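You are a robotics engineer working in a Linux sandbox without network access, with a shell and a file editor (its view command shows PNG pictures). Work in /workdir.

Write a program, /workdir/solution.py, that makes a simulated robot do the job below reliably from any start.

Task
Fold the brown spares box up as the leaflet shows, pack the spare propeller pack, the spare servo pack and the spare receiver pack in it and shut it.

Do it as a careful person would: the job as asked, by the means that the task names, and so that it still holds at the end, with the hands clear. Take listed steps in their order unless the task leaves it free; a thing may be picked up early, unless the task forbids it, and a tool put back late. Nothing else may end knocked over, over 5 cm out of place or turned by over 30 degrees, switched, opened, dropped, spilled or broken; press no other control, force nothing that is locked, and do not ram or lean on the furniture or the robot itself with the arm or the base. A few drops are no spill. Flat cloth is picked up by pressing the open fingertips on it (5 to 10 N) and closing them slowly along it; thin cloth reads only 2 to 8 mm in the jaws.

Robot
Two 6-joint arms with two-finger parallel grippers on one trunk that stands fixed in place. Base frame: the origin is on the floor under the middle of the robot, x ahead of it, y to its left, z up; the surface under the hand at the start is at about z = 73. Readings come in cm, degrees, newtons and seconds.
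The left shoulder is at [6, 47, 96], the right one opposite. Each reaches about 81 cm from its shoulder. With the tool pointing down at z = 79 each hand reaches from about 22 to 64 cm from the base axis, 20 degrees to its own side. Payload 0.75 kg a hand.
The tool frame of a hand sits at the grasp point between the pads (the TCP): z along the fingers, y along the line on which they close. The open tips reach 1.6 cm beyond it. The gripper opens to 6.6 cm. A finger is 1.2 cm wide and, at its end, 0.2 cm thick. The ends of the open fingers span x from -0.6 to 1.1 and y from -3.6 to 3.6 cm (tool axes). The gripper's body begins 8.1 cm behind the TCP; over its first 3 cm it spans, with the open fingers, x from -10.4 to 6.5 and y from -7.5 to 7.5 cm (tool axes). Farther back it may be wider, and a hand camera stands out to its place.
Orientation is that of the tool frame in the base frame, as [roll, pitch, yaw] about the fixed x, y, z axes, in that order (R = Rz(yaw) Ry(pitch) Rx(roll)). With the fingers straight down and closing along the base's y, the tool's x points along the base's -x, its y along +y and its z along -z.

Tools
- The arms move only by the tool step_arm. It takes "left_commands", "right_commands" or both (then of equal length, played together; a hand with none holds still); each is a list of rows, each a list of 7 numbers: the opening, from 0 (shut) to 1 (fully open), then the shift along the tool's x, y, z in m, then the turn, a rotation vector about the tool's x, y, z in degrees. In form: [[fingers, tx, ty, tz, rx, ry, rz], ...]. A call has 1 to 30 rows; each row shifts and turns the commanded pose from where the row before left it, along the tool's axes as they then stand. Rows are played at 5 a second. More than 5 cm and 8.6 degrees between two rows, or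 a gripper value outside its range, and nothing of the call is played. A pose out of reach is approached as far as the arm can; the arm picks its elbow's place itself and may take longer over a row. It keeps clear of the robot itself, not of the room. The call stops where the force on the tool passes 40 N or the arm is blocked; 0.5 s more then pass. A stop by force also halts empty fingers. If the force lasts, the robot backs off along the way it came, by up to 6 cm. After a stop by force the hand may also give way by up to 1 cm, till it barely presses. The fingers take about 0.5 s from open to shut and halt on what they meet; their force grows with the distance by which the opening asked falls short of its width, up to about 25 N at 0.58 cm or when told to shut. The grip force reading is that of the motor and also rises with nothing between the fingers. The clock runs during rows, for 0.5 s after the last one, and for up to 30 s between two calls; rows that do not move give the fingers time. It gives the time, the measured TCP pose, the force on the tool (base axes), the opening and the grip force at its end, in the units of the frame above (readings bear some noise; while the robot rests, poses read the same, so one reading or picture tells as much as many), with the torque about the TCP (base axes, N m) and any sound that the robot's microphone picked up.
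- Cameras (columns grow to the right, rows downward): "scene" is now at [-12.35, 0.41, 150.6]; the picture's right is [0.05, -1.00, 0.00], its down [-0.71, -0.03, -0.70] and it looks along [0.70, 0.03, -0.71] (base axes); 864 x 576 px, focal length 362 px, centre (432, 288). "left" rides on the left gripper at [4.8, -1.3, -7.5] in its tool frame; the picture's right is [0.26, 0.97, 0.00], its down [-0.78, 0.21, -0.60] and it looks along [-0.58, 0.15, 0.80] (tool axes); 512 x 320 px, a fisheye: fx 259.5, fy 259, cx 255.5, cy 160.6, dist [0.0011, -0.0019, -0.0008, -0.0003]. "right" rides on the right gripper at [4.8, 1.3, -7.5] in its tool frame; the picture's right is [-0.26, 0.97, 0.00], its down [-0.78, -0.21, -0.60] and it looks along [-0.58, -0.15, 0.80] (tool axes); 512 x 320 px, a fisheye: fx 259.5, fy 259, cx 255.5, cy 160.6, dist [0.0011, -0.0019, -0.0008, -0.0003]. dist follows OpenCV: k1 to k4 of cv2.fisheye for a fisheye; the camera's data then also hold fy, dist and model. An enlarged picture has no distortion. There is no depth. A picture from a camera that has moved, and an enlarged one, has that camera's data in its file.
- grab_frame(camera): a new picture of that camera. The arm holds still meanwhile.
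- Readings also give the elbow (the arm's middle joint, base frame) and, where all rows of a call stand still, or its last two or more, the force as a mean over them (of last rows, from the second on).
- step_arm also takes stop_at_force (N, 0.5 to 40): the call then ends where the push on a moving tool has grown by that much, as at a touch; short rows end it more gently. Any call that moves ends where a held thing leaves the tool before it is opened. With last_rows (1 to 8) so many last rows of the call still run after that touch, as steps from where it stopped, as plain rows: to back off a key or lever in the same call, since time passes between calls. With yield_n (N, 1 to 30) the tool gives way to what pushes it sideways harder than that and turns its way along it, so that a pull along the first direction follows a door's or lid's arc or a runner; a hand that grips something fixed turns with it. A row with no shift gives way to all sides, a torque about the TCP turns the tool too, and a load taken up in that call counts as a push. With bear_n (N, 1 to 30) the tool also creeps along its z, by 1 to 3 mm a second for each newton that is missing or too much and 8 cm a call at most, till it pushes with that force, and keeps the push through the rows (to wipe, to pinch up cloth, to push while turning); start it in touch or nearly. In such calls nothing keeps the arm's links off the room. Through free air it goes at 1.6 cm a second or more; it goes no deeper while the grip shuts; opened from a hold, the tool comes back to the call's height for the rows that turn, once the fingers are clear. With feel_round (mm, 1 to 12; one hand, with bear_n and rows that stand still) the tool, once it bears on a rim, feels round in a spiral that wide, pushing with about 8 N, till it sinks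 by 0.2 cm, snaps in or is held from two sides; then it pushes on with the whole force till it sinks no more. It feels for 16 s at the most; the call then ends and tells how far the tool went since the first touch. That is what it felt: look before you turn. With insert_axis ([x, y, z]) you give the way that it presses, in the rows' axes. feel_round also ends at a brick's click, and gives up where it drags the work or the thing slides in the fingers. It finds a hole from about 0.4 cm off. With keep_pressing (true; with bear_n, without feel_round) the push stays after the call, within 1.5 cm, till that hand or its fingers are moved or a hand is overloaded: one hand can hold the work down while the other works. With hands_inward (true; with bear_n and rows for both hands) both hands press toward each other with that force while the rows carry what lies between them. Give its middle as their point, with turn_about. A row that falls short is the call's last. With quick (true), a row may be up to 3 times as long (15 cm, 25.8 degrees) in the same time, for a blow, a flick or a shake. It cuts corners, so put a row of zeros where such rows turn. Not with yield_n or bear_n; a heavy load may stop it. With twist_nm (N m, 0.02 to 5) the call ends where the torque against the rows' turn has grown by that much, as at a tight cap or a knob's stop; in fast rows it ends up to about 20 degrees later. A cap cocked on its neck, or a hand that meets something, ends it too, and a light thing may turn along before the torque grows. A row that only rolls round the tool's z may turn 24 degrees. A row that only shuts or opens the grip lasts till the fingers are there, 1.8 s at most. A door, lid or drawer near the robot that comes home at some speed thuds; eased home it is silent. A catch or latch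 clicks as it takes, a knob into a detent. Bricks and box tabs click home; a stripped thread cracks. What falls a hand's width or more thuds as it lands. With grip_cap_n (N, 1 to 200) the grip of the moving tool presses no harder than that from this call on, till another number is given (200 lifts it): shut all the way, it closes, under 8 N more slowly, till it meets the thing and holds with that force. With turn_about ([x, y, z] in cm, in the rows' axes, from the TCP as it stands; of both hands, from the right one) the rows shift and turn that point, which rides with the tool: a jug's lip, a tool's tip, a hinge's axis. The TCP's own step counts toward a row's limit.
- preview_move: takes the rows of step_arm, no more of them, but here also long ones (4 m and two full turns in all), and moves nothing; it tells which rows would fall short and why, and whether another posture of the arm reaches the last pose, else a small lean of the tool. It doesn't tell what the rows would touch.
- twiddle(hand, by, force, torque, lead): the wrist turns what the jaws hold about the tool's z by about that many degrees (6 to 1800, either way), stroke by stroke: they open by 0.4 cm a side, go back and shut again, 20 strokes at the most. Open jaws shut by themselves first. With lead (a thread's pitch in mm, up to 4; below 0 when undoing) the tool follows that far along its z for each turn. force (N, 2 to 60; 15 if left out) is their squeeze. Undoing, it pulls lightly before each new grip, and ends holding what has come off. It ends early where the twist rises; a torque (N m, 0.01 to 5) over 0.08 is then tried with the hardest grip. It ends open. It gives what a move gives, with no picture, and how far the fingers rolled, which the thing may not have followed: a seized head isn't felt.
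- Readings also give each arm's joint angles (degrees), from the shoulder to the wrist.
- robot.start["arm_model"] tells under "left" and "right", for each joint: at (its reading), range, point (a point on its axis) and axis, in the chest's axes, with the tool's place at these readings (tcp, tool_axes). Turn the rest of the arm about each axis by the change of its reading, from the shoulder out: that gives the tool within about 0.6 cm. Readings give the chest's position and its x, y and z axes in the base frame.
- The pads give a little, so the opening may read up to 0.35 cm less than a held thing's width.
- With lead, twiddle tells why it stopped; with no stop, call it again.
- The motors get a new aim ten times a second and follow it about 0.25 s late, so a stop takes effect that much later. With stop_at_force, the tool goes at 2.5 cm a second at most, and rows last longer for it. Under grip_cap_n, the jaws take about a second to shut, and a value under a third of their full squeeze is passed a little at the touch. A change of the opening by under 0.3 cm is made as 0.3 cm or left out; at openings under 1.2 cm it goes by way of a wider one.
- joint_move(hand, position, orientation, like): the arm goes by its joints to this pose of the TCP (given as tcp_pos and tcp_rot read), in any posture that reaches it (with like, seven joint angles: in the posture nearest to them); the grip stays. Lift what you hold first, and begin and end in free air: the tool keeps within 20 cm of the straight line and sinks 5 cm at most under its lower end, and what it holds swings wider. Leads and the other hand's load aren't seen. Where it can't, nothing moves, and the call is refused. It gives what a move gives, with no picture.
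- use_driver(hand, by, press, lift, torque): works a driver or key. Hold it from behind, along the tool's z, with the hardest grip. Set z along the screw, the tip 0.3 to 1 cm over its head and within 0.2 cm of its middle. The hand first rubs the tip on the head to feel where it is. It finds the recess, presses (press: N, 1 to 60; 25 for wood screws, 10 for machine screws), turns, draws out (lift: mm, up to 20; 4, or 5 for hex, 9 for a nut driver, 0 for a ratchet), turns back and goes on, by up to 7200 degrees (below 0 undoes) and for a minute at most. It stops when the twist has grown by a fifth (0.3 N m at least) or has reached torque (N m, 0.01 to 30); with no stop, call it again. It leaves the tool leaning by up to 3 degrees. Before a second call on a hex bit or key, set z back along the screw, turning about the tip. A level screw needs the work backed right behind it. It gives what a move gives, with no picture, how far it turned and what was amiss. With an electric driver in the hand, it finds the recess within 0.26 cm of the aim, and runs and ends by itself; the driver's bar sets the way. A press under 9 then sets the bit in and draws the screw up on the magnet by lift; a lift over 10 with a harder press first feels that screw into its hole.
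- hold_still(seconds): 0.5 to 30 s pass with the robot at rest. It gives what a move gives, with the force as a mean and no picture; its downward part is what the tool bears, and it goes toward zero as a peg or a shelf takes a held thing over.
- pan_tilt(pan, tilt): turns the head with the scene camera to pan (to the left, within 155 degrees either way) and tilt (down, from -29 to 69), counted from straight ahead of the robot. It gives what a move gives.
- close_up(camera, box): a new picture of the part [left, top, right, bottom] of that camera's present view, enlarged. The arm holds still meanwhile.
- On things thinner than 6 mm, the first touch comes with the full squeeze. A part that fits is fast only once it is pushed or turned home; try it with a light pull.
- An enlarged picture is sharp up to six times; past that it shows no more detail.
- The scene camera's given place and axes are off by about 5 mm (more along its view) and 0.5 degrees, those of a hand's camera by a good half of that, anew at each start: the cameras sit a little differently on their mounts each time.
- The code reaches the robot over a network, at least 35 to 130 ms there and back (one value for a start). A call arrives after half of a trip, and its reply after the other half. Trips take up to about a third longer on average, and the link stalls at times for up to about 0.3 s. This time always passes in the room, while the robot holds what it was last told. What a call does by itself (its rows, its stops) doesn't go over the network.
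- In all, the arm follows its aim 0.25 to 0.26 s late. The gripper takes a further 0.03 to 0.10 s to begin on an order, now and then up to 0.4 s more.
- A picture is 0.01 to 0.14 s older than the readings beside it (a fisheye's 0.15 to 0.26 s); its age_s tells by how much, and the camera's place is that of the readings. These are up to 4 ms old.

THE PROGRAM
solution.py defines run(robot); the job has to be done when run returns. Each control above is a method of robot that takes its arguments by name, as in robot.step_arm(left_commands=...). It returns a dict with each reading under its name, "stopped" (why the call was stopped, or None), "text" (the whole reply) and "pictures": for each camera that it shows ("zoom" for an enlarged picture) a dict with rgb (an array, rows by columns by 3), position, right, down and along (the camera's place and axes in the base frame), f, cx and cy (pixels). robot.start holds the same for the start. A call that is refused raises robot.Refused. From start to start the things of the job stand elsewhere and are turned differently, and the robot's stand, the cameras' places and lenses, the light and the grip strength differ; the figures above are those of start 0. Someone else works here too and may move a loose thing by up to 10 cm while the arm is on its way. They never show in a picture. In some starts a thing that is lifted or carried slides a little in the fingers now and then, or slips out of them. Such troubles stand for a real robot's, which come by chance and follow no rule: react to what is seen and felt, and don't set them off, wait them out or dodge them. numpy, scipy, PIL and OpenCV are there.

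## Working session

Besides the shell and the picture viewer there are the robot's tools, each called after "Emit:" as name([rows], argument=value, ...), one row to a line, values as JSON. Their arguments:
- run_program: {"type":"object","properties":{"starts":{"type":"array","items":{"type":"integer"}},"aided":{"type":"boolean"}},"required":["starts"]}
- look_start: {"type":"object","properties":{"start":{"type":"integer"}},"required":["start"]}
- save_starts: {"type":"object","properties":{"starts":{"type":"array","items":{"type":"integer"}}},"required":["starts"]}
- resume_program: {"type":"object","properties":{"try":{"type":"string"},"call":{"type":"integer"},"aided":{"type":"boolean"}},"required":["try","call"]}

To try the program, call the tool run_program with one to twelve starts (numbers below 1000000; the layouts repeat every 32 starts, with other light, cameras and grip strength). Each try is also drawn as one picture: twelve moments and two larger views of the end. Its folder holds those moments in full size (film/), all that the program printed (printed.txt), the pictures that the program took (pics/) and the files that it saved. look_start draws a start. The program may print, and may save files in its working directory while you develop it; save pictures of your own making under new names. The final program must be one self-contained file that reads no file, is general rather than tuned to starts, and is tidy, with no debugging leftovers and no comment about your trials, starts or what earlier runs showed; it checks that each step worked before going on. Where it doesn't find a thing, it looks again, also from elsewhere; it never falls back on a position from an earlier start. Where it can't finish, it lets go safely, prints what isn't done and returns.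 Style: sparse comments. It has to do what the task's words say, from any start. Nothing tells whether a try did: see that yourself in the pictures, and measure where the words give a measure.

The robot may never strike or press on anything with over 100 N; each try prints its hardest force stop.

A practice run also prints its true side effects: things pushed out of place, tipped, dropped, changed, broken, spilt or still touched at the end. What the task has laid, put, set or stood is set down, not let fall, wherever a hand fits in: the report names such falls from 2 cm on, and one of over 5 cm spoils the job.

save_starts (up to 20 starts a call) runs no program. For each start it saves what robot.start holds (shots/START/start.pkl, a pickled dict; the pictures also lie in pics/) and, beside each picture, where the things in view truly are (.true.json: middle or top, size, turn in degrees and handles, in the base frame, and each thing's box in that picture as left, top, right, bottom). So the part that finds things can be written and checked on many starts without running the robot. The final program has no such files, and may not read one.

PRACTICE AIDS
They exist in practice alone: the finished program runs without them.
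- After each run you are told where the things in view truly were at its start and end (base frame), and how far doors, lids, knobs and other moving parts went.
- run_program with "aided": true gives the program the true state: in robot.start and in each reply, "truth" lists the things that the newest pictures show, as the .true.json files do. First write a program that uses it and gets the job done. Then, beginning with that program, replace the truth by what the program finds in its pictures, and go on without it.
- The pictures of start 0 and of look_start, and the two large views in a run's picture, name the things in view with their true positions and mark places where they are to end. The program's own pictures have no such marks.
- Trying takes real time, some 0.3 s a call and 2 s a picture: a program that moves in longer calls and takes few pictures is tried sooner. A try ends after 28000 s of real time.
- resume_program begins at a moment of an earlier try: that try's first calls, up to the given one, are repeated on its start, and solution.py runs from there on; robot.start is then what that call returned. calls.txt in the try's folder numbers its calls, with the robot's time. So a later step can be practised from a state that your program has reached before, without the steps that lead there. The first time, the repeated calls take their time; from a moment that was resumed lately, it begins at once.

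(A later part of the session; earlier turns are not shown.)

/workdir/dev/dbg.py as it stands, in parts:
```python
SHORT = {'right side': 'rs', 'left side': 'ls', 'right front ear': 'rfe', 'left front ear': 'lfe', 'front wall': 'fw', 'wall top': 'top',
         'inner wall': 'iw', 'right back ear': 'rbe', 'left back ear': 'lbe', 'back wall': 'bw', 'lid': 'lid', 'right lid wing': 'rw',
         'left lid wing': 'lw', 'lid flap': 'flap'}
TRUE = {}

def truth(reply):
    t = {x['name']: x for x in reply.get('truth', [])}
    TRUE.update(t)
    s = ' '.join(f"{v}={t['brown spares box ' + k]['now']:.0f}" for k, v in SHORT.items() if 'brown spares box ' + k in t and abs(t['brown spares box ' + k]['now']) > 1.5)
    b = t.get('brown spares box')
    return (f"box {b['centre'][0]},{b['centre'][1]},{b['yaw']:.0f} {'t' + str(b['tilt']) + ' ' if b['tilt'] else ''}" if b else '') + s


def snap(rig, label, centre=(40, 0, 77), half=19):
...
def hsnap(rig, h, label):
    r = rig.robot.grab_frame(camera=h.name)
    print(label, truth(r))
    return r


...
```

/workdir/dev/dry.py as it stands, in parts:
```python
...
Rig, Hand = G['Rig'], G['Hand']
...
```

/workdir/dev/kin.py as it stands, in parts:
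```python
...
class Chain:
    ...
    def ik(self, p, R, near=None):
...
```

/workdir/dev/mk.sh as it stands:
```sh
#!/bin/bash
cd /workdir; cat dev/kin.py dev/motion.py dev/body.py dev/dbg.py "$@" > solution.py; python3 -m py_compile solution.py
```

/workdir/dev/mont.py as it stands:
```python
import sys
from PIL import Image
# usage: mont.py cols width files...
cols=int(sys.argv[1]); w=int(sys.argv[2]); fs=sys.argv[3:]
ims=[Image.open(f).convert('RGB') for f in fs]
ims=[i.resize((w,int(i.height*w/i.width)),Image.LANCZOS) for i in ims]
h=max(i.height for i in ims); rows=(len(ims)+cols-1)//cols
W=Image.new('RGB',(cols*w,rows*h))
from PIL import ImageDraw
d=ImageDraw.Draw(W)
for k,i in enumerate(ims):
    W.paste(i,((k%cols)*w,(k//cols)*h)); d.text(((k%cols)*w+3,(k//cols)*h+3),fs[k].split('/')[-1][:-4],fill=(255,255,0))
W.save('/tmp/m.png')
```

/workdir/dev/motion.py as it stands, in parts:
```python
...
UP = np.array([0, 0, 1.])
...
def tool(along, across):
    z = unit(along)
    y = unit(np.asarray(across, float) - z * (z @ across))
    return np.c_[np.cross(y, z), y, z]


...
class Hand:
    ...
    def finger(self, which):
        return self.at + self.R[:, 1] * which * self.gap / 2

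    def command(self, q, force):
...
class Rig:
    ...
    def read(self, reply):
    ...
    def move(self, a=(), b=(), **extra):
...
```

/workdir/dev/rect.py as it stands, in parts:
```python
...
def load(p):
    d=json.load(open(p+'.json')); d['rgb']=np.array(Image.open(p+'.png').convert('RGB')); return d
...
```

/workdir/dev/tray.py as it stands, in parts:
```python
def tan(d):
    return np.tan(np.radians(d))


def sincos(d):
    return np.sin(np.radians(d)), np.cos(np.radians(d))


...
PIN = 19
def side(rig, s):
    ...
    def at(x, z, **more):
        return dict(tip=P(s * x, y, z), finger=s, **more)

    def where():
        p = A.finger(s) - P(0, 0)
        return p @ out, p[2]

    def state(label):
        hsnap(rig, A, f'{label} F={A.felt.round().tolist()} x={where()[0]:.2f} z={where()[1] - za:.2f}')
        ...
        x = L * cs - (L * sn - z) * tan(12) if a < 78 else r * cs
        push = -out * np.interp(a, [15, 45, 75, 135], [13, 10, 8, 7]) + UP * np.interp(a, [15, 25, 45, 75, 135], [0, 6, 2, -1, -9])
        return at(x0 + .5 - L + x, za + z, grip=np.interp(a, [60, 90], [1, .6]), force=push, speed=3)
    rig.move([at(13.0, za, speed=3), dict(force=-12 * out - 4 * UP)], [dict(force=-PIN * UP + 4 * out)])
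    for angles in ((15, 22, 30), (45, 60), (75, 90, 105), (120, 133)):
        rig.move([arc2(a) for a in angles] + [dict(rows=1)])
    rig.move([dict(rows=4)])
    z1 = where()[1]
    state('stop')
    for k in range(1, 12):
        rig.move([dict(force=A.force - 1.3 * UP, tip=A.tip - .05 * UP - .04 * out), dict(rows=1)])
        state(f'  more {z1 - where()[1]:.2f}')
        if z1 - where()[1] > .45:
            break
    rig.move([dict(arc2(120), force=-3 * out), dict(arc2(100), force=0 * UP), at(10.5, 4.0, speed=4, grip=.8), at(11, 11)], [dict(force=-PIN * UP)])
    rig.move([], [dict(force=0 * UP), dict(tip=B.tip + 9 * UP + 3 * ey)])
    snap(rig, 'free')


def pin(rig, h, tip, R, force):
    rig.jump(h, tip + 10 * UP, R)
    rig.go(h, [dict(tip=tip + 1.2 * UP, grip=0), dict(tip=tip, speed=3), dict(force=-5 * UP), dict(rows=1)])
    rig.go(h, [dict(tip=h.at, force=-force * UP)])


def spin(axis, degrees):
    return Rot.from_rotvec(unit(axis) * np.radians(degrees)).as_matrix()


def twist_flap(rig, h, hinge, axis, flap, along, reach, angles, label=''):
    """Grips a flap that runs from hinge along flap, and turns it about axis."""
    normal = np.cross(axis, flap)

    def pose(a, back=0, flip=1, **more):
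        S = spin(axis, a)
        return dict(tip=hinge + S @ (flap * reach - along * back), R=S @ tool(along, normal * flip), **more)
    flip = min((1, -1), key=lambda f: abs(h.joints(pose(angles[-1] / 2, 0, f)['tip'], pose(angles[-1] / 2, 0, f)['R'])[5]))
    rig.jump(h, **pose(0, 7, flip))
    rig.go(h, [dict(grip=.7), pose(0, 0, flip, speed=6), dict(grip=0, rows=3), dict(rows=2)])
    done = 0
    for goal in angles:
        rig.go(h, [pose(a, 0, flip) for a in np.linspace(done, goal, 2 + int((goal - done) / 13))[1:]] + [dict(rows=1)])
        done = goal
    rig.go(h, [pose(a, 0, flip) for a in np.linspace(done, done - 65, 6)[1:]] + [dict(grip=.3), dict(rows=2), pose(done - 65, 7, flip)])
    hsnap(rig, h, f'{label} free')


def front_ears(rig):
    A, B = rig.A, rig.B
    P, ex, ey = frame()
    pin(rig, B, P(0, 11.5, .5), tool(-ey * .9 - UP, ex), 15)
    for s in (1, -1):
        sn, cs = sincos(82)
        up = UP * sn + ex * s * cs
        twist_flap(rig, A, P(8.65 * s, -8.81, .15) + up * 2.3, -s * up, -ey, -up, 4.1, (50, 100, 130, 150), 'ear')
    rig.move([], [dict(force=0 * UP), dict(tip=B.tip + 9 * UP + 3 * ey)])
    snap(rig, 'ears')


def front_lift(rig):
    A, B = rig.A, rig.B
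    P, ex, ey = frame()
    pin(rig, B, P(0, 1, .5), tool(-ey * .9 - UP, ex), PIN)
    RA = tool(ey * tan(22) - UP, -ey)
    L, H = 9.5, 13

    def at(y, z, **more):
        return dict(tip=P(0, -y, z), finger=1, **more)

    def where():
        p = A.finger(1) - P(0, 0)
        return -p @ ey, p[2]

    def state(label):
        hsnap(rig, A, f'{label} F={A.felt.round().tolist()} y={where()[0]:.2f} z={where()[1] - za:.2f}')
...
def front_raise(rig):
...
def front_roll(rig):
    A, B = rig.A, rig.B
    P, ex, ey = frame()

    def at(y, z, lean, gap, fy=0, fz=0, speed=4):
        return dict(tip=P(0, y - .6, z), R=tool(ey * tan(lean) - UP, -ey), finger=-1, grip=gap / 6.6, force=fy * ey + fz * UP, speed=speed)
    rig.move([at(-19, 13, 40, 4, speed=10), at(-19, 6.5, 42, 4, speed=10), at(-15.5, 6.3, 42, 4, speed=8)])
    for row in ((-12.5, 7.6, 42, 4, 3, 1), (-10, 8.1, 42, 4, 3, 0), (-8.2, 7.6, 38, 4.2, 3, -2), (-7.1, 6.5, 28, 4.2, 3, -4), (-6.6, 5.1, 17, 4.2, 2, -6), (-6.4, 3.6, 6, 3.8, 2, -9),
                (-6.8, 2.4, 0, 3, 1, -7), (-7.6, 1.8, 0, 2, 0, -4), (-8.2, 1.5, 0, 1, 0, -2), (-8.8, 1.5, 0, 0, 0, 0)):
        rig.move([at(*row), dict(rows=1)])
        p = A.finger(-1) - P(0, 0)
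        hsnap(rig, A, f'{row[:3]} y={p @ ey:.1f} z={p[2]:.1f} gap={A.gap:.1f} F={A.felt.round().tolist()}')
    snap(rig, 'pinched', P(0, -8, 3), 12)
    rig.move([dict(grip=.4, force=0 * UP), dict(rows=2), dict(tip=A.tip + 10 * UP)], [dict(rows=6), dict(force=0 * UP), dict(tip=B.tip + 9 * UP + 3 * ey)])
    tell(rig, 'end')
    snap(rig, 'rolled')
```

Emit:
run_program(starts=[1], aided=true)

```text
start 1: the program crashed; ended at 172 s after 114 calls; force stops 1, the hardest at 40 N; side effects: spares box is still touched; picture: runs/033_start1/film.png
truly, at the start (base frame, cm): brown spares box middle [43.8, 7.8, 73.1], turned -174.0 degrees; spare propeller pack middle [42.7, -34.8, 73.9], turned -165.0 degrees; brown spares box inside top [43.8, 7.6, 73.3], turned -174.0 degrees; spare servo pack middle [37.0, 32.9, 74.0], turned 39.0 degrees; spare receiver pack middle [47.3, 41.4, 74.0], turned 45.0 degrees; brown spares box inner wall middle [42.1, 24.6, 73.1], turned to 0.0 degrees (shut 90.0, open 0.0); brown spares box wall top middle [42.4, 22.0, 73.1], turned to -0.0 degrees (shut 90.0, open 0.0); brown spares box front wall middle [42.6, 19.3, 73.1], turned to -0.0 degrees (shut 90.0, open 0.0); brown spares box left front ear middle [53.6, 20.6, 73.1], turned to -0.0 degrees (shut 90.0, open 0.0); brown spares box right front ear middle [31.7, 18.4, 73.1], turned to -0.0 degrees (shut 90.0, open 0.0); brown spares box right back ear middle [34.0, -4.7, 73.1], turned to 0.0 degrees (shut 90.0, open 0.0); brown spares box left side middle [54.8, 8.9, 73.1], turned to 0.0 degrees (shut 90.0, open 0.0); brown spares box right side middle [32.8, 6.7, 73.1], turned to 0.0 degrees (shut 90.0, open 0.0); brown spares box right lid wing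 middle [36.1, -15.9, 73.1], turned to 0.0 degrees (shut 90.0, open 0.0); brown spares box back wall middle [44.9, -3.7, 73.1], turned to -0.0 degrees (shut 90.0, open 0.0); brown spares box lid middle [46.0, -14.6, 73.1], turned to 0.0 degrees (shut 90.0, open 0.0)
truly, at the end (base frame, cm): brown spares box middle [39.2, 6.5, 73.1], turned -179.0 degrees; spare propeller pack middle [42.7, -34.8, 73.9], turned -165.0 degrees; brown spares box inside top [39.2, 6.3, 73.3], turned -179.0 degrees; spare servo pack middle [37.0, 32.9, 74.0], turned 39.0 degrees; spare receiver pack middle [47.3, 41.4, 74.0], turned 45.0 degrees; brown spares box inner wall middle [38.9, 23.3, 73.2], turned to -0.0 degrees (shut 90.0, open 0.0); brown spares box wall top middle [38.9, 20.7, 73.2], turned to -0.0 degrees (shut 90.0, open 0.0); brown spares box front wall middle [39.0, 18.0, 73.2], turned to 0.1 degrees (shut 90.0, open 0.0); brown spares box right side middle [30.2, 6.3, 75.5], turned to 79.4 degrees (shut 90.0, open 0.0); brown spares box right front ear middle [32.8, 15.8, 76.0], turned to 77.4 degrees (shut 90.0, open 0.0); brown spares box left side middle [48.2, 6.7, 75.5], turned to 82.5 degrees (shut 90.0, open 0.0); brown spares box back wall middle [39.5, -5.0, 73.1], turned to 0.0 degrees (shut 90.0, open 0.0); brown spares box left front ear middle [45.2, 16.1, 75.9], turned to 76.1 degrees (shut 90.0, open 0.0); brown spares box right back ear middle [29.9, -5.1, 75.4], turned to -10.9 degrees (shut 90.0, open 0.0); brown spares box left back ear middle [49.0, -4.7, 75.4], turned to -13.3 degrees (shut 90.0, open 0.0); brown spares box lid middle [39.7, -16.0, 73.1], turned to -0.0 degrees (shut 90.0, open 0.0)
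truly, parts that move: brown spares box inner wall turns from 90 (shut) to 0 (open) degrees: 0 at the start, 0 to 0 on the way, -0 at the end; brown spares box wall top turns from 90 (shut) to 0 (open) degrees: -0 at the start, -0 to -0 on the way, -0 at the end; brown spares box front wall turns from 90 (shut) to 0 (open) degrees: -0 at the start, -0 to 0.2 on the way, 0.1 at the end; brown spares box left front ear turns from 90 (shut) to 0 (open) degrees: -0 at the start, -31.8 to 147.5 on the way, 76.1 at the end; brown spares box right front ear turns from 90 (shut) to 0 (open) degrees: -0 at the start, -27.9 to 149.1 on the way, 77.4 at the end; brown spares box right back ear turns from 90 (shut) to 0 (open) degrees: 0 at the start, -27.9 to 0.1 on the way, -10.9 at the end; brown spares box left side turns from 90 (shut) to 0 (open) degrees: 0 at the start, 0 to 147.9 on the way, 82.5 at the end; brown spares box right side turns from 90 (shut) to 0 (open) degrees: 0 at the start, 0 to 146.9 on the way, 79.4 at the end
 ls=137 rfe=-11 lfe=-6 rbe=-11 lbe=-6
  more 0.06 F=[13.0, -6.0, 4.0] x=6.54 z=2.17 box 38.8,6.0,-179 rs=86 ls=138 rfe=-11 lfe=-8 rbe=-11 lbe=-8
  more 0.09 F=[6.0, -0.0, 4.0] x=6.48 z=2.13 box 38.8,6.0,-179 rs=86 ls=140 rfe=-11 lfe=-10 rbe=-11 lbe=-10
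  more 0.10 F=[7.0, -2.0, 6.0] x=6.44 z=2.12 box 38.8,6.1,-179 rs=86 ls=140 rfe=-11 lfe=-11 rbe=-11 lbe=-11
  more 0.12 F=[10.0, -3.0, 8.0] x=6.44 z=2.10 box 38.8,6.1,-179 rs=86 ls=140 rfe=-11 lfe=-11 rbe=-11 lbe=-11
  more 0.20 F=[7.0, -2.0, 10.0] x=6.40 z=2.03 box 38.8,6.1,-179 rs=86 ls=142 rfe=-11 lfe=-14 rbe=-11 lbe=-14
  more 0.24 F=[5.0, 1.0, 11.0] x=6.34 z=1.99 box 38.8,6.1,-178 rs=86 ls=143 rfe=-11 lfe=-17 rbe=-11 lbe=-17
  more 0.30 F=[9.0, -3.0, 13.0] x=6.31 z=1.93 box 38.8,6.1,-178 rs=86 ls=144 rfe=-11 lfe=-22 rbe=-11 lbe=-22
  more 0.39 F=[8.0, -2.0, 13.0] x=6.24 z=1.84 box 38.8,6.1,-178 rs=86 ls=146 rfe=-11 lfe=-26 rbe=-11 lbe=-26
  more 0.44 F=[10.0, -4.0, 14.0] x=6.21 z=1.79 box 38.8,6.1,-178 rs=86 ls=147 rfe=-11 lfe=-28 rbe=-11 lbe=-28
  more 0.50 F=[11.0, -4.0, 15.0] x=6.18 z=1.73 box 38.8,6.1,-178 rs=86 ls=148 rfe=-11 lfe=-32 rbe=-11 lbe=-32
free box 38.8,6.0,-178 rs=86 ls=87 lfe=-13 rbe=-11 lbe=-13
ear free box 39.0,6.2,-178 rs=79 rfe=78 rbe=-11 lbe=-13
ear free box 39.1,6.2,-179 ls=82 rfe=78 lfe=76 rbe=-11 lbe=-13
ears box 39.1,6.2,-179 ls=82 rfe=78 lfe=76 rbe=-11 lbe=-13
  >> stopped in row 8 (left hand): the force on the tool passed its limit at 40 N (the readings are from after the stop); the commanded pose is now the measured one
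Traceback (most recent call last):
  File "solution.py", line 559, in run
    front_lift(rig)
    ~~~~~~~~~~^^^^^
  File "solution.py", line 490, in front_lift
    rig.move([at(18.7, za, force=-7 * UP, speed=3), dict(force=H * ey - 6 * UP, rows=4), dict(rows=2)], [dict(rows=3), dict(force=-PIN * UP - 0.3 * H * ey, rows=4)])
    ~~~~~~~~^^^^^^^^^^^^^^^^^^^^^^^^^^^^^^^^^^^^^^^^^^^^^^^^^^^^^^^^^^^^^^^^^^^^^^^^^^^^^^^^^^^^^^^^^^^^^^^^^^^^^^^^^^^^^^^^^^^^^^^^^^^^^^^^^^^^^^^^^^^^^^^^^^^^^^^^^
  File "solution.py", line 222, in move
    raise Stuck(reply['stopped'] or short[0])
<run_path>.Stuck: stopped in row 8 (left hand): the force on the tool passed its limit at 40 N (the readings are from after the stop); the commanded pose is now the measured one
```

```bash
cd /workdir
grep -n "close_up" runs/033_start1/calls.txt | tr '\n' ';'
python3 - <<'E'
s=open('dev/tray.py').read()
s=s.replace("sn, cs = sincos(82)","sn, cs = sincos(91)")
s=s.replace("-s * up, -ey, -up, 4.1, (50, 100, 130, 150), 'ear')","-s * up, spin(-s * up, -8) @ -ey, -up, 4.5, (60, 110, 150, 168), 'ear')").replace("up * 2.3, -s * up","up * 2.8, -s * up")
s=s.replace("""        done = goal
""","""        done = goal
        hsnap(rig, h, f'{label} {goal} F {h.felt.round()}')
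    rig.robot.hold_still(seconds=3)
""")
s=s.replace("done - 65","done - 70")
s=s.replace("RA = tool(ey * tan(22) - UP, -ey)","RA = tool(ey * tan(12) - UP, -ey)")
s=s.replace("rig.move([at(18.7, za, force=-7 * UP, speed=3), dict(force=H * ey - 6 * UP, rows=4)","rig.move([at(18.7, za, force=-5 * UP + 4 * ey, speed=3), dict(force=H * ey - 5 * UP, rows=4)")
s=s.replace("pin(rig, B, P(0, 1, .5), tool(-ey * .9 - UP, ex), PIN)","pin(rig, B, P(0, 3, .5), tool(-ey * .9 - UP, ex), PIN)")
s=s.replace("        state(f'  more {z1 - where()[1]:.2f}')\n","").replace("    state('stop')\n","")
open('dev/tray.py','w').write(s)
E
cat > dev/r.py <<'E'

def run(robot):
    rig = Rig(robot)
    snap(rig, 'start')
    front_ears(rig)
    front_lift(rig)
    front_raise(rig)
    front_roll(rig)
E
dev/mk.sh dev/tray.py dev/r.py;  python3 dev/dry.py 38.8,6,-178 'front_ears(rig);front_lift(rig)'
```

```text
1:1 0.1 s close_up;7:7 12.2 s close_up;44:44 58.0 s close_up;50:50 68.9 s close_up;87:87 115.2 s close_up;108:108 159.8 s close_up;j B q1<30 q3 60>60 q4 38..38 q5 -98..-98 | d 27.6 plat 17.6 low 12.4 far 44
m B q1<44 q3 62>76 q4 33..37 q5 -118..-101 | d 28.0 plat 17.2 low 2.4 far 46
m B q1<44 q3 76>76 q4 33..33 q5 -118..-118 | d 31.3 plat 17.2 low 2.4 far 46
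j A q1<14 q3 -1>-1 q4 51..51 q5 -149..-149 | d 18.5 plat 7.4 low 17.9 far 33
m A q1<24 q3 -1>-1 q4 39..51 q5 -149..-149 | d 18.5 plat 7.2 low 10.9 far 35
m A q1<29 q3 -1>-1 q4 40..44 q5 -142..-86 | d 15.0 plat 7.8 low 10.9 far 41
m A q1<34 q3 -1>-1 q4 45..49 q5 -80..-38 | d 10.8 plat 13.6 low 10.9 far 43
m A q1<36 q3 -1>-1 q4 49..50 q5 -34..-2 | d 5.5 plat 11.6 low 10.9 far 43
m A q1<36 q3 -1>-1 q4 50..50 q5 2..14 | d 4.5 plat 9.7 low 10.9 far 38
m A q1<36 q3 -1>-1 q4 48..58 q5 -49..10 | d 4.4 plat 10.1 low 10.9 far 43
j A q1<35 q3 1>1 q4 65..65 q5 62..62 | d 14.1 plat 24.0 low 17.9 far 51
m A q1<42 q3 1>1 q4 56..65 q5 62..62 | d 13.3 plat 21.9 low 10.9 far 53
m A q1<42 q3 1>1 q4 52..55 q5 -3..55 | d 13.1 plat 20.9 low 10.8 far 52
m A q1<42 q3 1>1 q4 52..55 q5 -56..-10 | d 10.8 plat 20.0 low 10.8 far 51
m A q1<47 q3 1>1 q4 55..60 q5 -97..-62 | d 10.0 plat 19.5 low 10.8 far 51
m A q1<49 q3 1>1 q4 60..62 q5 -115..-102 | d 9.9 plat 19.2 low 10.8 far 51
m A q1<49 q3 1>1 q4 54..63 q5 -110..-44 | d 10.0 plat 19.3 low 10.8 far 51
m B q1<44 q3 76>63 q4 33..39 q5 -118..-105 | d 12.1 plat 17.2 low 2.4 far 46
j B q1<39 q3 51>51 q4 37..37 q5 -81..-81 | d 5.5 plat 17.3 low 12.4 far 44
m B q1<51 q3 54>65 q4 31..36 q5 -98..-84 | d 3.4 plat 15.5 low 2.4 far 46
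m B q1<51 q3 65>65 q4 31..31 q5 -98..-98 | d 4.2 plat 15.5 low 2.4 far 46
j A q1<19 q3 -15>-15 q4 43..43 q5 -23..-23 | d 13.8 plat 17.8 low 15.8 far 45
m A q1<30 q3 -15>-20 q4 31..43 q5 -23..-17 | d 13.7 plat 17.8 low 8.0 far 47
m A q1<31 q3 -19>-19 q4 31..32 q5 -19..-18 B q1<51 q3 65>65 q4 31..31 q5 -98..-98 | d 12.9 plat 15.5 low 2.4 far 47
m A q1<31 q3 -19>-16 q4 32..37 q5 -23..-19 | d 11.6 plat 17.8 low 8.0 far 47
m A q1<26 q3 -16>-18 q4 35..39 q5 -23..-19 B q1<51 q3 65>65 q4 31..31 q5 -98..-98 | d 11.6 plat 15.5 low 2.4 far 46
m A q1<22 q3 -16>-14 q4 38..45 q5 -23..-20 B q1<51 q3 65>56 q4 31..37 q5 -98..-89 | d 13.9 plat 15.5 low 2.4 far 46
```

Emit:
resume_program(try="033_start1", call=87, aided=true)

```text
start 1: the program ran to its end; ended at 236 s after 84 calls; force stops 0; side effects: none; picture: runs/034_start1/film.png
truly, at the start (base frame, cm): brown spares box middle [43.8, 7.8, 73.1], turned -174.0 degrees; spare propeller pack middle [42.7, -34.8, 73.9], turned -165.0 degrees; brown spares box inside top [43.8, 7.6, 73.3], turned -174.0 degrees; spare servo pack middle [37.0, 32.9, 74.0], turned 39.0 degrees; spare receiver pack middle [47.3, 41.4, 74.0], turned 45.0 degrees; brown spares box inner wall middle [42.1, 24.6, 73.1], turned to 0.0 degrees (shut 90.0, open 0.0); brown spares box wall top middle [42.4, 22.0, 73.1], turned to -0.0 degrees (shut 90.0, open 0.0); brown spares box front wall middle [42.6, 19.3, 73.1], turned to -0.0 degrees (shut 90.0, open 0.0); brown spares box left front ear middle [53.6, 20.6, 73.1], turned to -0.0 degrees (shut 90.0, open 0.0); brown spares box right front ear middle [31.7, 18.4, 73.1], turned to -0.0 degrees (shut 90.0, open 0.0); brown spares box right back ear middle [34.0,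 -4.7, 73.1], turned to 0.0 degrees (shut 90.0, open 0.0); brown spares box left side middle [54.8, 8.9, 73.1], turned to 0.0 degrees (shut 90.0, open 0.0); brown spares box right side middle [32.8, 6.7, 73.1], turned to 0.0 degrees (shut 90.0, open 0.0); brown spares box right lid wing middle [36.1, -15.9, 73.1], turned to 0.0 degrees (shut 90.0, open 0.0); brown spares box back wall middle [44.9, -3.7, 73.1], turned to -0.0 degrees (shut 90.0, open 0.0); brown spares box lid middle [46.0, -14.6, 73.1], turned to 0.0 degrees (shut 90.0, open 0.0)
truly, at the end (base frame, cm): brown spares box middle [39.6, 6.4, 73.1], turned 179.0 degrees; spare propeller pack middle [42.7, -34.8, 73.9], turned -165.0 degrees; brown spares box inside top [39.6, 6.2, 73.3], turned 179.0 degrees; spare servo pack middle [37.0, 32.9, 74.0], turned 39.0 degrees; spare receiver pack middle [47.3, 41.4, 74.0], turned 45.0 degrees; brown spares box inner wall middle [39.8, 16.5, 79.0], turned to 32.4 degrees (shut 90.0, open 0.0); brown spares box wall top middle [39.9, 18.3, 77.2], turned to 55.6 degrees (shut 90.0, open 0.0); brown spares box front wall middle [39.8, 17.0, 75.0], turned to 51.7 degrees (shut 90.0, open 0.0); brown spares box back wall middle [39.4, -5.1, 73.2], turned to 0.0 degrees (shut 90.0, open 0.0); brown spares box left front ear middle [45.7, 15.1, 75.6], turned to 89.1 degrees (shut 90.0, open 0.0); brown spares box right front ear middle [33.9, 15.4, 75.7], turned to 89.1 degrees (shut 90.0, open 0.0); brown spares box right back ear middle [30.1, -4.9, 75.5], turned to -10.8 degrees (shut 90.0, open 0.0); brown spares box left back ear middle [48.8, -5.2, 75.5], turned to -13.3 degrees (shut 90.0, open 0.0); brown spares box right side middle [30.8, 6.6, 75.5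], turned to 86.1 degrees (shut 90.0, open 0.0); brown spares box left side middle [48.4, 6.2, 75.5], turned to 87.2 degrees (shut 90.0, open 0.0); brown spares box lid middle [39.2, -16.1, 73.2], turned to -0.0 degrees (shut 90.0, open 0.0)
truly, parts that move: brown spares box inner wall turns from 90 (shut) to 0 (open) degrees: 0 at the start, 0 to 61.8 on the way, 32.4 at the end; brown spares box wall top turns from 90 (shut) to 0 (open) degrees: -0 at the start, -0 to 98.4 on the way, 55.6 at the end; brown spares box front wall turns from 90 (shut) to 0 (open) degrees: -0 at the start, -1.7 to 90.7 on the way, 51.7 at the end; brown spares box left front ear turns from 90 (shut) to 0 (open) degrees: -0 at the start, -31.8 to 158 on the way, 89.1 at the end; brown spares box right front ear turns from 90 (shut) to 0 (open) degrees: -0 at the start, -27.9 to 158.5 on the way, 89.1 at the end; brown spares box right back ear turns from 90 (shut) to 0 (open) degrees: 0 at the start, -27.9 to 0.1 on the way, -10.8 at the end; brown spares box left side turns from 90 (shut) to 0 (open) degrees: 0 at the start, 0 to 147.9 on the way, 87.2 at the end; brown spares box right side turns from 90 (shut) to 0 (open) degrees: 0 at the start, 0 to 146.9 on the way, 86.1 at the end
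 lfe=90 rbe=-11 lbe=-13
push za=0.12 F=[-5.0, 19.0, 11.0] y=19.21 z=-0.00 box 39.1,6.1,-179 rs=86 ls=87 rfe=91 lfe=90 rbe=-11 lbe=-13
a20 F=[-0.0, 6.0, -1.0] y=16.85 z=3.88 box 39.1,6.1,-179 rs=86 ls=87 rfe=91 lfe=90 fw=8 top=36 iw=13 rbe=-11 lbe=-13
free F=[0.0, -2.0, 2.0] y=20.27 z=3.11 box 39.1,6.1,-179 rs=86 ls=87 rfe=91 lfe=90 top=14 rbe=-11 lbe=-13
lifted box 39.1,6.2,-179 rs=86 ls=87 rfe=91 lfe=90 top=14 rbe=-11 lbe=-13
(45, 70, 6) y=-13.05 z=6.28 gap=0.2 F=[1.0, 2.0, -6.0] box 39.3,6.3,-179 t4 rs=86 ls=87 rfe=91 lfe=90 fw=44 top=20 iw=4 rbe=-11 lbe=-13 bw=4
(82, 100, 4) y=-9.11 z=7.41 gap=0.2 F=[-5.0, 8.0, -1.0] box 39.6,6.2,179 t4 rs=86 ls=87 rfe=91 lfe=90 fw=84 top=14 rbe=-11 lbe=-13 bw=4
free y=-20.19 z=9.82 gap=6.0 F=[5.0, -2.0, -2.0] box 39.6,6.1,179 rs=86 ls=87 rfe=91 lfe=90 fw=44 top=15 iw=2 rbe=-11 lbe=-13
(-12.5, 7.6, 42) y=-12.8 z=7.6 gap=4.0 F=[-0.0, 1.0, -3.0] box 39.6,6.1,179 rs=86 ls=87 rfe=91 lfe=90 fw=61 top=16 iw=2 rbe=-11 lbe=-13
(-10, 8.1, 42) y=-10.3 z=8.3 gap=4.0 F=[-3.0, 3.0, 1.0] box 39.6,6.1,179 rs=86 ls=87 rfe=91 lfe=90 fw=80 top=18 iw=2 rbe=-11 lbe=-13
(-8.2, 7.6, 38) y=-8.4 z=7.6 gap=4.2 F=[-5.0, 6.0, 3.0] box 39.6,6.1,179 rs=86 ls=87 rfe=91 lfe=90 fw=91 top=25 iw=6 rbe=-11 lbe=-13
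(-7.1, 6.5, 28) y=-7.2 z=6.5 gap=4.3 F=[-5.0, 4.0, 7.0] box 39.6,6.0,179 rs=86 ls=87 rfe=93 lfe=92 fw=91 top=54 iw=12 rbe=-11 lbe=-13
(-6.6, 5.1, 17) y=-6.7 z=5.0 gap=4.3 F=[-6.0, 5.0, 6.0] box 39.6,6.0,179 rs=89 ls=89 rfe=94 lfe=93 fw=91 top=90 iw=12 rbe=-11 lbe=-13
(-6.4, 3.6, 6) y=-6.3 z=3.3 gap=3.7 F=[-3.0, 1.0, 6.0] box 39.6,6.1,179 rs=90 ls=90 rfe=93 lfe=92 fw=91 top=98 iw=33 rbe=-11 lbe=-13
(-6.8, 2.4, 0) y=-6.7 z=2.4 gap=3.1 F=[-4.0, 1.0, 6.0] box 39.6,6.1,179 rs=90 ls=90 rfe=92 lfe=91 fw=91 top=98 iw=48 rbe=-11 lbe=-13
(-7.6, 1.8, 0) y=-7.2 z=2.2 gap=2.1 F=[-3.0, -2.0, 15.0] box 39.6,6.1,179 rs=90 ls=90 rfe=91 lfe=91 fw=90 top=97 iw=59 rbe=-11 lbe=-13
(-8.2, 1.5, 0) y=-7.4 z=2.2 gap=2.0 F=[-5.0, -1.0, 17.0] box 39.6,6.1,179 rs=90 ls=90 rfe=90 lfe=90 fw=90 top=96 iw=62 rbe=-11 lbe=-13
(-8.8, 1.5, 0) y=-7.4 z=2.2 gap=2.0 F=[-4.0, -3.0, 13.0] box 39.6,6.1,179 rs=90 ls=90 rfe=90 lfe=90 fw=89 top=96 iw=62 rbe=-11 lbe=-13
pinched box 39.6,6.1,179 rs=90 ls=90 rfe=90 lfe=90 fw=89 top=96 iw=62 rbe=-11 lbe=-13
end A err[0.06, 0.02, -0.17] F[-0.9, -0.4, -2.9] B err[0.03, 0.01, 0.12] F[5.2, 4.2, -2.6]  hands 9.0 plat 19.4 17.5 q [88, 0, 63, -42] [93, 58, 36, -92]
rolled box 39.6,6.4,179 rs=86 ls=87 rfe=89 lfe=89 fw=52 top=56 iw=32 rbe=-11 lbe=-13
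```

```bash
cd /workdir
ls runs/034_start1/pics | tail -8; grep -n "" runs/034_start1/calls.txt | tail -32 | cut -d: -f2 | tr '\n' ';'; python3 dev/mont.py 2 760 $(ls runs/034_start1/pics/*.png | tail -4)
```

```text
195_left.json
195_left.png
197_left.json
197_left.png
198_zoom.json
198_zoom.png
200_zoom.json
200_zoom.png
140 204.0 s step_arm;141 205.5 s step_arm;142 207.7 s step_arm;143 207.8 s grab_frame;144 210.0 s step_arm;145 210.1 s grab_frame;146 214.7 s step_arm;147 214.7 s grab_frame;148 217.1 s step_arm;149 218.9 s step_arm;150 219.0 s grab_frame;151 220.6 s step_arm;152 220.6 s grab_frame;153 222.0 s step_arm;154 222.1 s grab_frame;155 223.2 s step_arm;156 223.3 s grab_frame;157 224.6 s step_arm;158 224.7 s grab_frame;159 226.4 s step_arm;160 226.4 s grab_frame;161 227.6 s step_arm;162 227.7 s grab_frame;163 229.4 s step_arm;164 229.5 s grab_frame;165 230.6 s step_arm;166 230.6 s grab_frame;167 231.6 s step_arm;168 231.8 s grab_frame;169 231.8 s close_up;170 235.6 s step_arm;171 235.8 s close_up;
```

View /tmp/m.png

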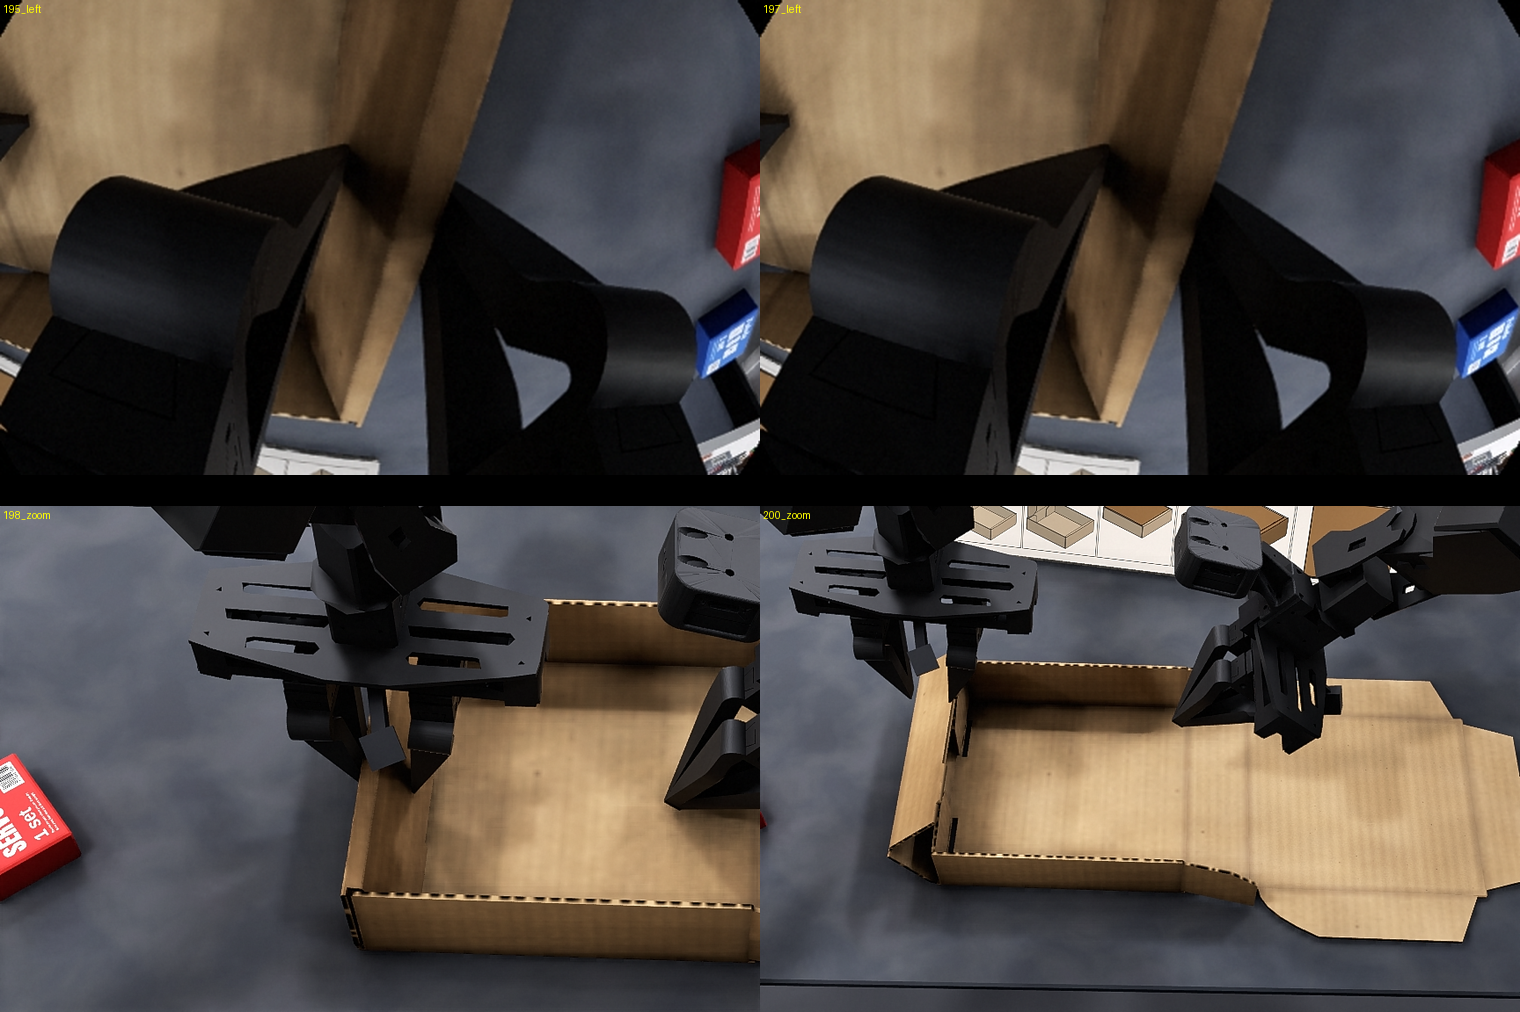

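```bash
cd /workdir && python3 - <<'E'
s=open('dev/tray.py').read()
a=s.index("    for row in ((-12.5, 7.6")
b=s.index("    snap(rig, 'pinched'")
s=s[:a]+'''    rig.move([at(*row) for row in ((-12.5, 7.6, 42, 4, 3, 1), (-10, 8.1, 42, 4, 3, 0), (-8.2, 7.6, 38, 4.2, 3, -2), (-7.1, 6.5, 28, 4.2, 3, -4), (-6.4, 5.1, 17, 4.3, 2, -6),
                                   (-5.8, 3.6, 6, 4.1, 2, -7))])
    for row in ((-5.4, 2.4, 0, 3.7, 0, -6), (-5.6, 1.5, 0, 3.3, 0, -5), (-6.2, 1.2, 0, 2.6, 0, -3), (-6.9, 1.2, 0, 1.9, 0, 0), (-7.6, 1.3, 0, 1.2, 0, 1), (-8.2, 1.3, 0, 0, 0, 1), (-8.2, 1.3, 0, 0, 0, -8)):
        rig.move([at(*row), dict(rows=1)])
        p = A.finger(-1) - P(0, 0)
        hsnap(rig, A, f'{row[:3]} y={p @ ey:.1f} z={p[2]:.1f} gap={A.gap:.1f} F={A.felt.round().tolist()}')
'''+s[b:]
open('dev/tray.py','w').write(s)
s=open('dev/dbg.py').read()
s=s.replace("""    s = ' '.join(""","""    now = {v: round(t['brown spares box ' + k]['now']) for k, v in SHORT.items() if 'brown spares box ' + k in t}
    s = ' '.join(f'{v}={a}' for v, a in now.items() if abs(a - SEEN.get(v, 0)) > 1.5)
    SEEN.update({v: a for v, a in now.items() if abs(a - SEEN.get(v, 0)) > 1.5})
    _ = ' '.join(""").replace("TRUE = {}","TRUE, SEEN = {}, {}")
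open('dev/dbg.py','w').write(s)
E
cat > dev/r.py <<'E'

def run(robot):
    rig = Rig(robot)
    snap(rig, 'start')
    front_roll(rig)
E
dev/mk.sh dev/tray.py dev/r.py
```

```text
(no output)
```

Emit:
resume_program(try="034_start1", call=147, aided=true)

```text
start 1: the program ran to its end; ended at 239 s after 25 calls; force stops 0; side effects: none; picture: runs/035_start1/film.png
truly, at the start (base frame, cm): brown spares box middle [43.8, 7.8, 73.1], turned -174.0 degrees; spare propeller pack middle [42.7, -34.8, 73.9], turned -165.0 degrees; brown spares box inside top [43.8, 7.6, 73.3], turned -174.0 degrees; spare servo pack middle [37.0, 32.9, 74.0], turned 39.0 degrees; spare receiver pack middle [47.3, 41.4, 74.0], turned 45.0 degrees; brown spares box inner wall middle [42.1, 24.6, 73.1], turned to 0.0 degrees (shut 90.0, open 0.0); brown spares box wall top middle [42.4, 22.0, 73.1], turned to -0.0 degrees (shut 90.0, open 0.0); brown spares box front wall middle [42.6, 19.3, 73.1], turned to -0.0 degrees (shut 90.0, open 0.0); brown spares box left front ear middle [53.6, 20.6, 73.1], turned to -0.0 degrees (shut 90.0, open 0.0); brown spares box right front ear middle [31.7, 18.4, 73.1], turned to -0.0 degrees (shut 90.0, open 0.0); brown spares box right back ear middle [34.0, -4.7, 73.1], turned to 0.0 degrees (shut 90.0, open 0.0); brown spares box left side middle [54.8, 8.9, 73.1], turned to 0.0 degrees (shut 90.0, open 0.0); brown spares box right side middle [32.8, 6.7, 73.1], turned to 0.0 degrees (shut 90.0, open 0.0); brown spares box right lid wing middle [36.1, -15.9, 73.1], turned to 0.0 degrees (shut 90.0, open 0.0); brown spares box back wall middle [44.9, -3.7, 73.1], turned to -0.0 degrees (shut 90.0, open 0.0);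 brown spares box lid middle [46.0, -14.6, 73.1], turned to 0.0 degrees (shut 90.0, open 0.0)
truly, at the end (base frame, cm): brown spares box middle [39.9, 5.7, 73.1], turned 176.0 degrees; spare propeller pack middle [42.7, -34.8, 73.9], turned -165.0 degrees; brown spares box inside top [39.9, 5.6, 73.3], turned 176.0 degrees; spare servo pack middle [37.0, 32.9, 74.0], turned 39.0 degrees; spare receiver pack middle [47.3, 41.4, 74.0], turned 45.0 degrees; brown spares box wall top middle [40.5, 14.6, 77.9], turned to 77.0 degrees (shut 90.0, open 0.0); brown spares box inner wall middle [40.5, 14.2, 75.7], turned to 101.9 degrees (shut 90.0, open 0.0); brown spares box back wall middle [39.1, -5.8, 73.1], turned to -0.0 degrees (shut 90.0, open 0.0); brown spares box front wall middle [40.5, 14.9, 75.5], turned to 89.5 degrees (shut 90.0, open 0.0); brown spares box right front ear middle [34.7, 15.0, 75.6], turned to 89.6 degrees (shut 90.0, open 0.0); brown spares box left front ear middle [46.3, 14.2, 75.6], turned to 89.6 degrees (shut 90.0, open 0.0); brown spares box right back ear middle [29.9, -5.0, 75.5], turned to -10.8 degrees (shut 90.0, open 0.0); brown spares box left back ear middle [48.4, -6.3, 75.5], turned to -13.3 degrees (shut 90.0, open 0.0); brown spares box right side middle [31.2, 6.3, 75.5], turned to 88.6 degrees (shut 90.0, open 0.0); brown spares box left side middle [48.6, 5.1, 75.5], turned to 88.6 degrees (shut 90.0, open 0.0); brown spares box lid middle [38.3, -16.7, 73.1], turned to 0.0 degrees (shut 90.0, open 0.0)
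truly, parts that move: brown spares box inner wall turns from 90 (shut) to 0 (open) degrees: 0 at the start, 0 to 107.5 on the way, 101.9 at the end; brown spares box wall top turns from 90 (shut) to 0 (open) degrees: -0 at the start, -0 to 98.3 on the way, 77 at the end; brown spares box front wall turns from 90 (shut) to 0 (open) degrees: -0 at the start, -1.7 to 90.7 on the way, 89.5 at the end; brown spares box left front ear turns from 90 (shut) to 0 (open) degrees: -0 at the start, -13.4 to 158 on the way, 89.6 at the end; brown spares box right front ear turns from 90 (shut) to 0 (open) degrees: -0 at the start, -10.9 to 158.5 on the way, 89.6 at the end; brown spares box right back ear turns from 90 (shut) to 0 (open) degrees: 0 at the start, -10.9 to 0 on the way, -10.8 at the end; brown spares box left side turns from 90 (shut) to 0 (open) degrees: 0 at the start, 0 to 93.3 on the way, 88.6 at the end; brown spares box right side turns from 90 (shut) to 0 (open) degrees: 0 at the start, 0 to 93.1 on the way, 88.6 at the end
start box 39.6,6.1,179 rs=86 ls=87 rfe=91 lfe=90 fw=44 top=15 iw=2 rbe=-11 lbe=-13
(-5.4, 2.4, 0) y=-5.8 z=2.6 gap=3.7 F=[-4.0, 4.0, 5.0] box 39.6,6.1,179 rs=91 ls=90 rfe=93 lfe=92 fw=91 top=98 iw=34
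  >> stopped in row 3 (left hand): the held thing left the tool; the commanded pose is now the measured one
  before [(array([39.62, 13.87, 76.25]), array([ 0.5, -0.5,  2.5]))]
  after [(array([39.62, 13.84, 76.27]), array([-0.33, -0.55,  1.66]))]
(-5.6, 1.5, 0) y=-6.1 z=1.7 gap=3.2 F=[-0.0, 1.0, 3.0] box 39.7,6.0,179 rfe=91 iw=48
  >> stopped in row 2 (left hand): the held thing left the tool; the commanded pose is now the measured one
  before [(array([40.02, 13.73, 76.28]), array([-1.6,  0.8,  1.3]))]
  after [(array([40.03, 13.78, 76.28]), array([-0.51,  0.55,  0.97]))]
(-6.2, 1.2, 0) y=-6.5 z=1.7 gap=2.5 F=[1.0, -2.0, 4.0] box 39.7,5.7,178 lfe=90 iw=57
(-6.9, 1.2, 0) y=-6.9 z=2.0 gap=2.0 F=[1.0, -3.0, -4.0] box 39.8,5.6,177 t1 fw=89 top=90 iw=72
(-7.6, 1.3, 0) y=-7.4 z=2.4 gap=1.4 F=[3.0, -5.0, -4.0] box 39.9,5.6,177 t2 rs=88 ls=88 top=75 iw=95 bw=2
(-8.2, 1.3, 0) y=-7.9 z=2.4 gap=0.9 F=[3.0, -4.0, -3.0] box 39.9,5.6,176 t1 top=73 iw=108
(-8.2, 1.3, 0) y=-8.1 z=2.2 gap=0.9 F=[2.0, -3.0, 1.0] box 39.8,5.7,176 t1 
pinched box 39.8,5.7,176 t1 
end A err[0.29, -0.06, 0.93] F[0.0, 0.6, -2.7] B err[0.02, 0.04, -0.22] F[4.3, 4.1, -3.0]  hands 8.7 plat 19.4 17.7 q [87, 0, 64, -42] [93, 57, 37, -92]
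rolled box 39.9,5.7,176 top=77 iw=102 bw=0
```

```bash
cd /workdir
ls dev; ls runs/002_start0/pics 2>/dev/null | head; ls runs/001_start0/pics | head -30; python3 - <<'E'
import json
t=json.load(open('/workdir/shots/1/pics/000_scene.true.json'))
for x in (t if isinstance(t,list) else t.get('things',t)):
    print({k:v for k,v in x.items() if k!='box'})
E
```

```text
body.py
dbg.py
dry.py
exp1.py
exp2.py
exp3.py
exp4.py
exp5.py
fitk.py
geo.py
kin.py
last.sh
mk.sh
mont.py
motion.py
off.py
plot.py
r.py
rect.py
tops.py
tray.py
{'name': 'brown spares box', 'centre': [43.8, 7.8, 73.1], 'size': [17.3, 18.3, 0.3], 'yaw': -174.0, 'tilt': 0, 'foot_top_z': [73.0, 73.3]}
{'name': 'spare propeller pack', 'centre': [42.7, -34.8, 73.9], 'size': [13.5, 4.0, 1.8], 'yaw': -165.0, 'tilt': 0, 'foot_top_z': [73.0, 74.8]}
{'name': 'brown spares box inside', 'top': [43.8, 7.6, 73.3], 'size': [14.6, 14.6], 'yaw': -174.0}
{'name': 'spare servo pack', 'centre': [37.0, 32.9, 74.0], 'size': [6.0, 4.5, 2.0], 'yaw': 39.0, 'tilt': 0, 'foot_top_z': [73.0, 75.0]}
{'name': 'spare receiver pack', 'centre': [47.3, 41.4, 74.0], 'size': [7.0, 4.5, 2.0], 'yaw': 45.0, 'tilt': 0, 'foot_top_z': [73.0, 75.0]}
{'name': 'brown spares box inner wall', 'centre': [42.1, 24.6, 73.1], 'handles': [[42.0, 26.1, 73.1]], 'moves': 'turns', 'axis': [1.0, 0.1, 0.0], 'pivot': [42.3, 22.3, 73.1], 'now': 0.0, 'shut_open': [90.0, 0.0]}
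{'name': 'brown spares box wall top', 'centre': [42.4, 22.0, 73.1], 'moves': 'turns', 'axis': [1.0, 0.1, 0.0], 'pivot': [42.4, 21.6, 73.1], 'now': -0.0, 'shut_open': [90.0, 0.0]}
{'name': 'brown spares box front wall', 'centre': [42.6, 19.3, 73.1], 'moves': 'turns', 'axis': [1.0, 0.1, 0.0], 'pivot': [42.9, 16.9, 73.1], 'now': -0.0, 'shut_open': [90.0, 0.0]}
{'name': 'brown spares box left front ear', 'centre': [53.6, 20.6, 73.1], 'handles': [[52.4, 22.8, 73.1]], 'moves': 'turns', 'axis': [1.0, 0.1, 0.0], 'pivot': [53.9, 17.7, 73.1], 'now': -0.0, 'shut_open': [90.0, 0.0]}
{'name': 'brown spares box right front ear', 'centre': [31.7, 18.4, 73.1], 'handles': [[31.9, 20.7, 73.1]], 'moves': 'turns', 'axis': [1.0, 0.1, 0.0], 'pivot': [31.9, 15.5, 73.1], 'now': -0.0, 'shut_open': [90.0, 0.0]}
{'name': 'brown spares box right back ear', 'centre': [34.0, -4.7, 73.1], 'handles': [[34.6, -6.6, 73.1]], 'moves': 'turns', 'axis': [-1.0, -0.1, 0.0], 'pivot': [33.7, -2.1, 73.1], 'now': 0.0, 'shut_open': [90.0, 0.0]}
{'name': 'brown spares box left side', 'centre': [54.8, 8.9, 73.1], 'moves': 'turns', 'axis': [0.1, -1.0, 0.0], 'pivot': [52.4, 8.7, 73.1], 'now': 0.0, 'shut_open': [90.0, 0.0]}
{'name': 'brown spares box right side', 'centre': [32.8, 6.7, 73.1], 'moves': 'turns', 'axis': [-0.1, 1.0, 0.0], 'pivot': [35.2, 6.9, 73.1], 'now': 0.0, 'shut_open': [90.0, 0.0]}
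{'name': 'brown spares box right lid wing', 'centre': [36.1, -15.9, 73.1], 'handles': [[34.9, -17.1, 73.1]], 'moves': 'turns', 'axis': [-0.1, 1.0, 0.0], 'pivot': [37.9, -15.4, 73.1], 'now': 0.0, 'shut_open': [90.0, 0.0]}
{'name': 'brown spares box back wall', 'centre': [44.9, -3.7, 73.1], 'moves': 'turns', 'axis': [-1.0, -0.1, 0.0], 'pivot': [44.7, -1.3, 73.1], 'now': -0.0, 'shut_open': [90.0, 0.0]}
{'name': 'brown spares box lid', 'centre': [46.0, -14.6, 73.1], 'moves': 'turns', 'axis': [-1.0, -0.1, 0.0], 'pivot': [45.2, -6.0, 73.1], 'now': 0.0, 'shut_open': [90.0, 0.0]}ls: cannot access 'runs/001_start0/pics': No such file or directory
```

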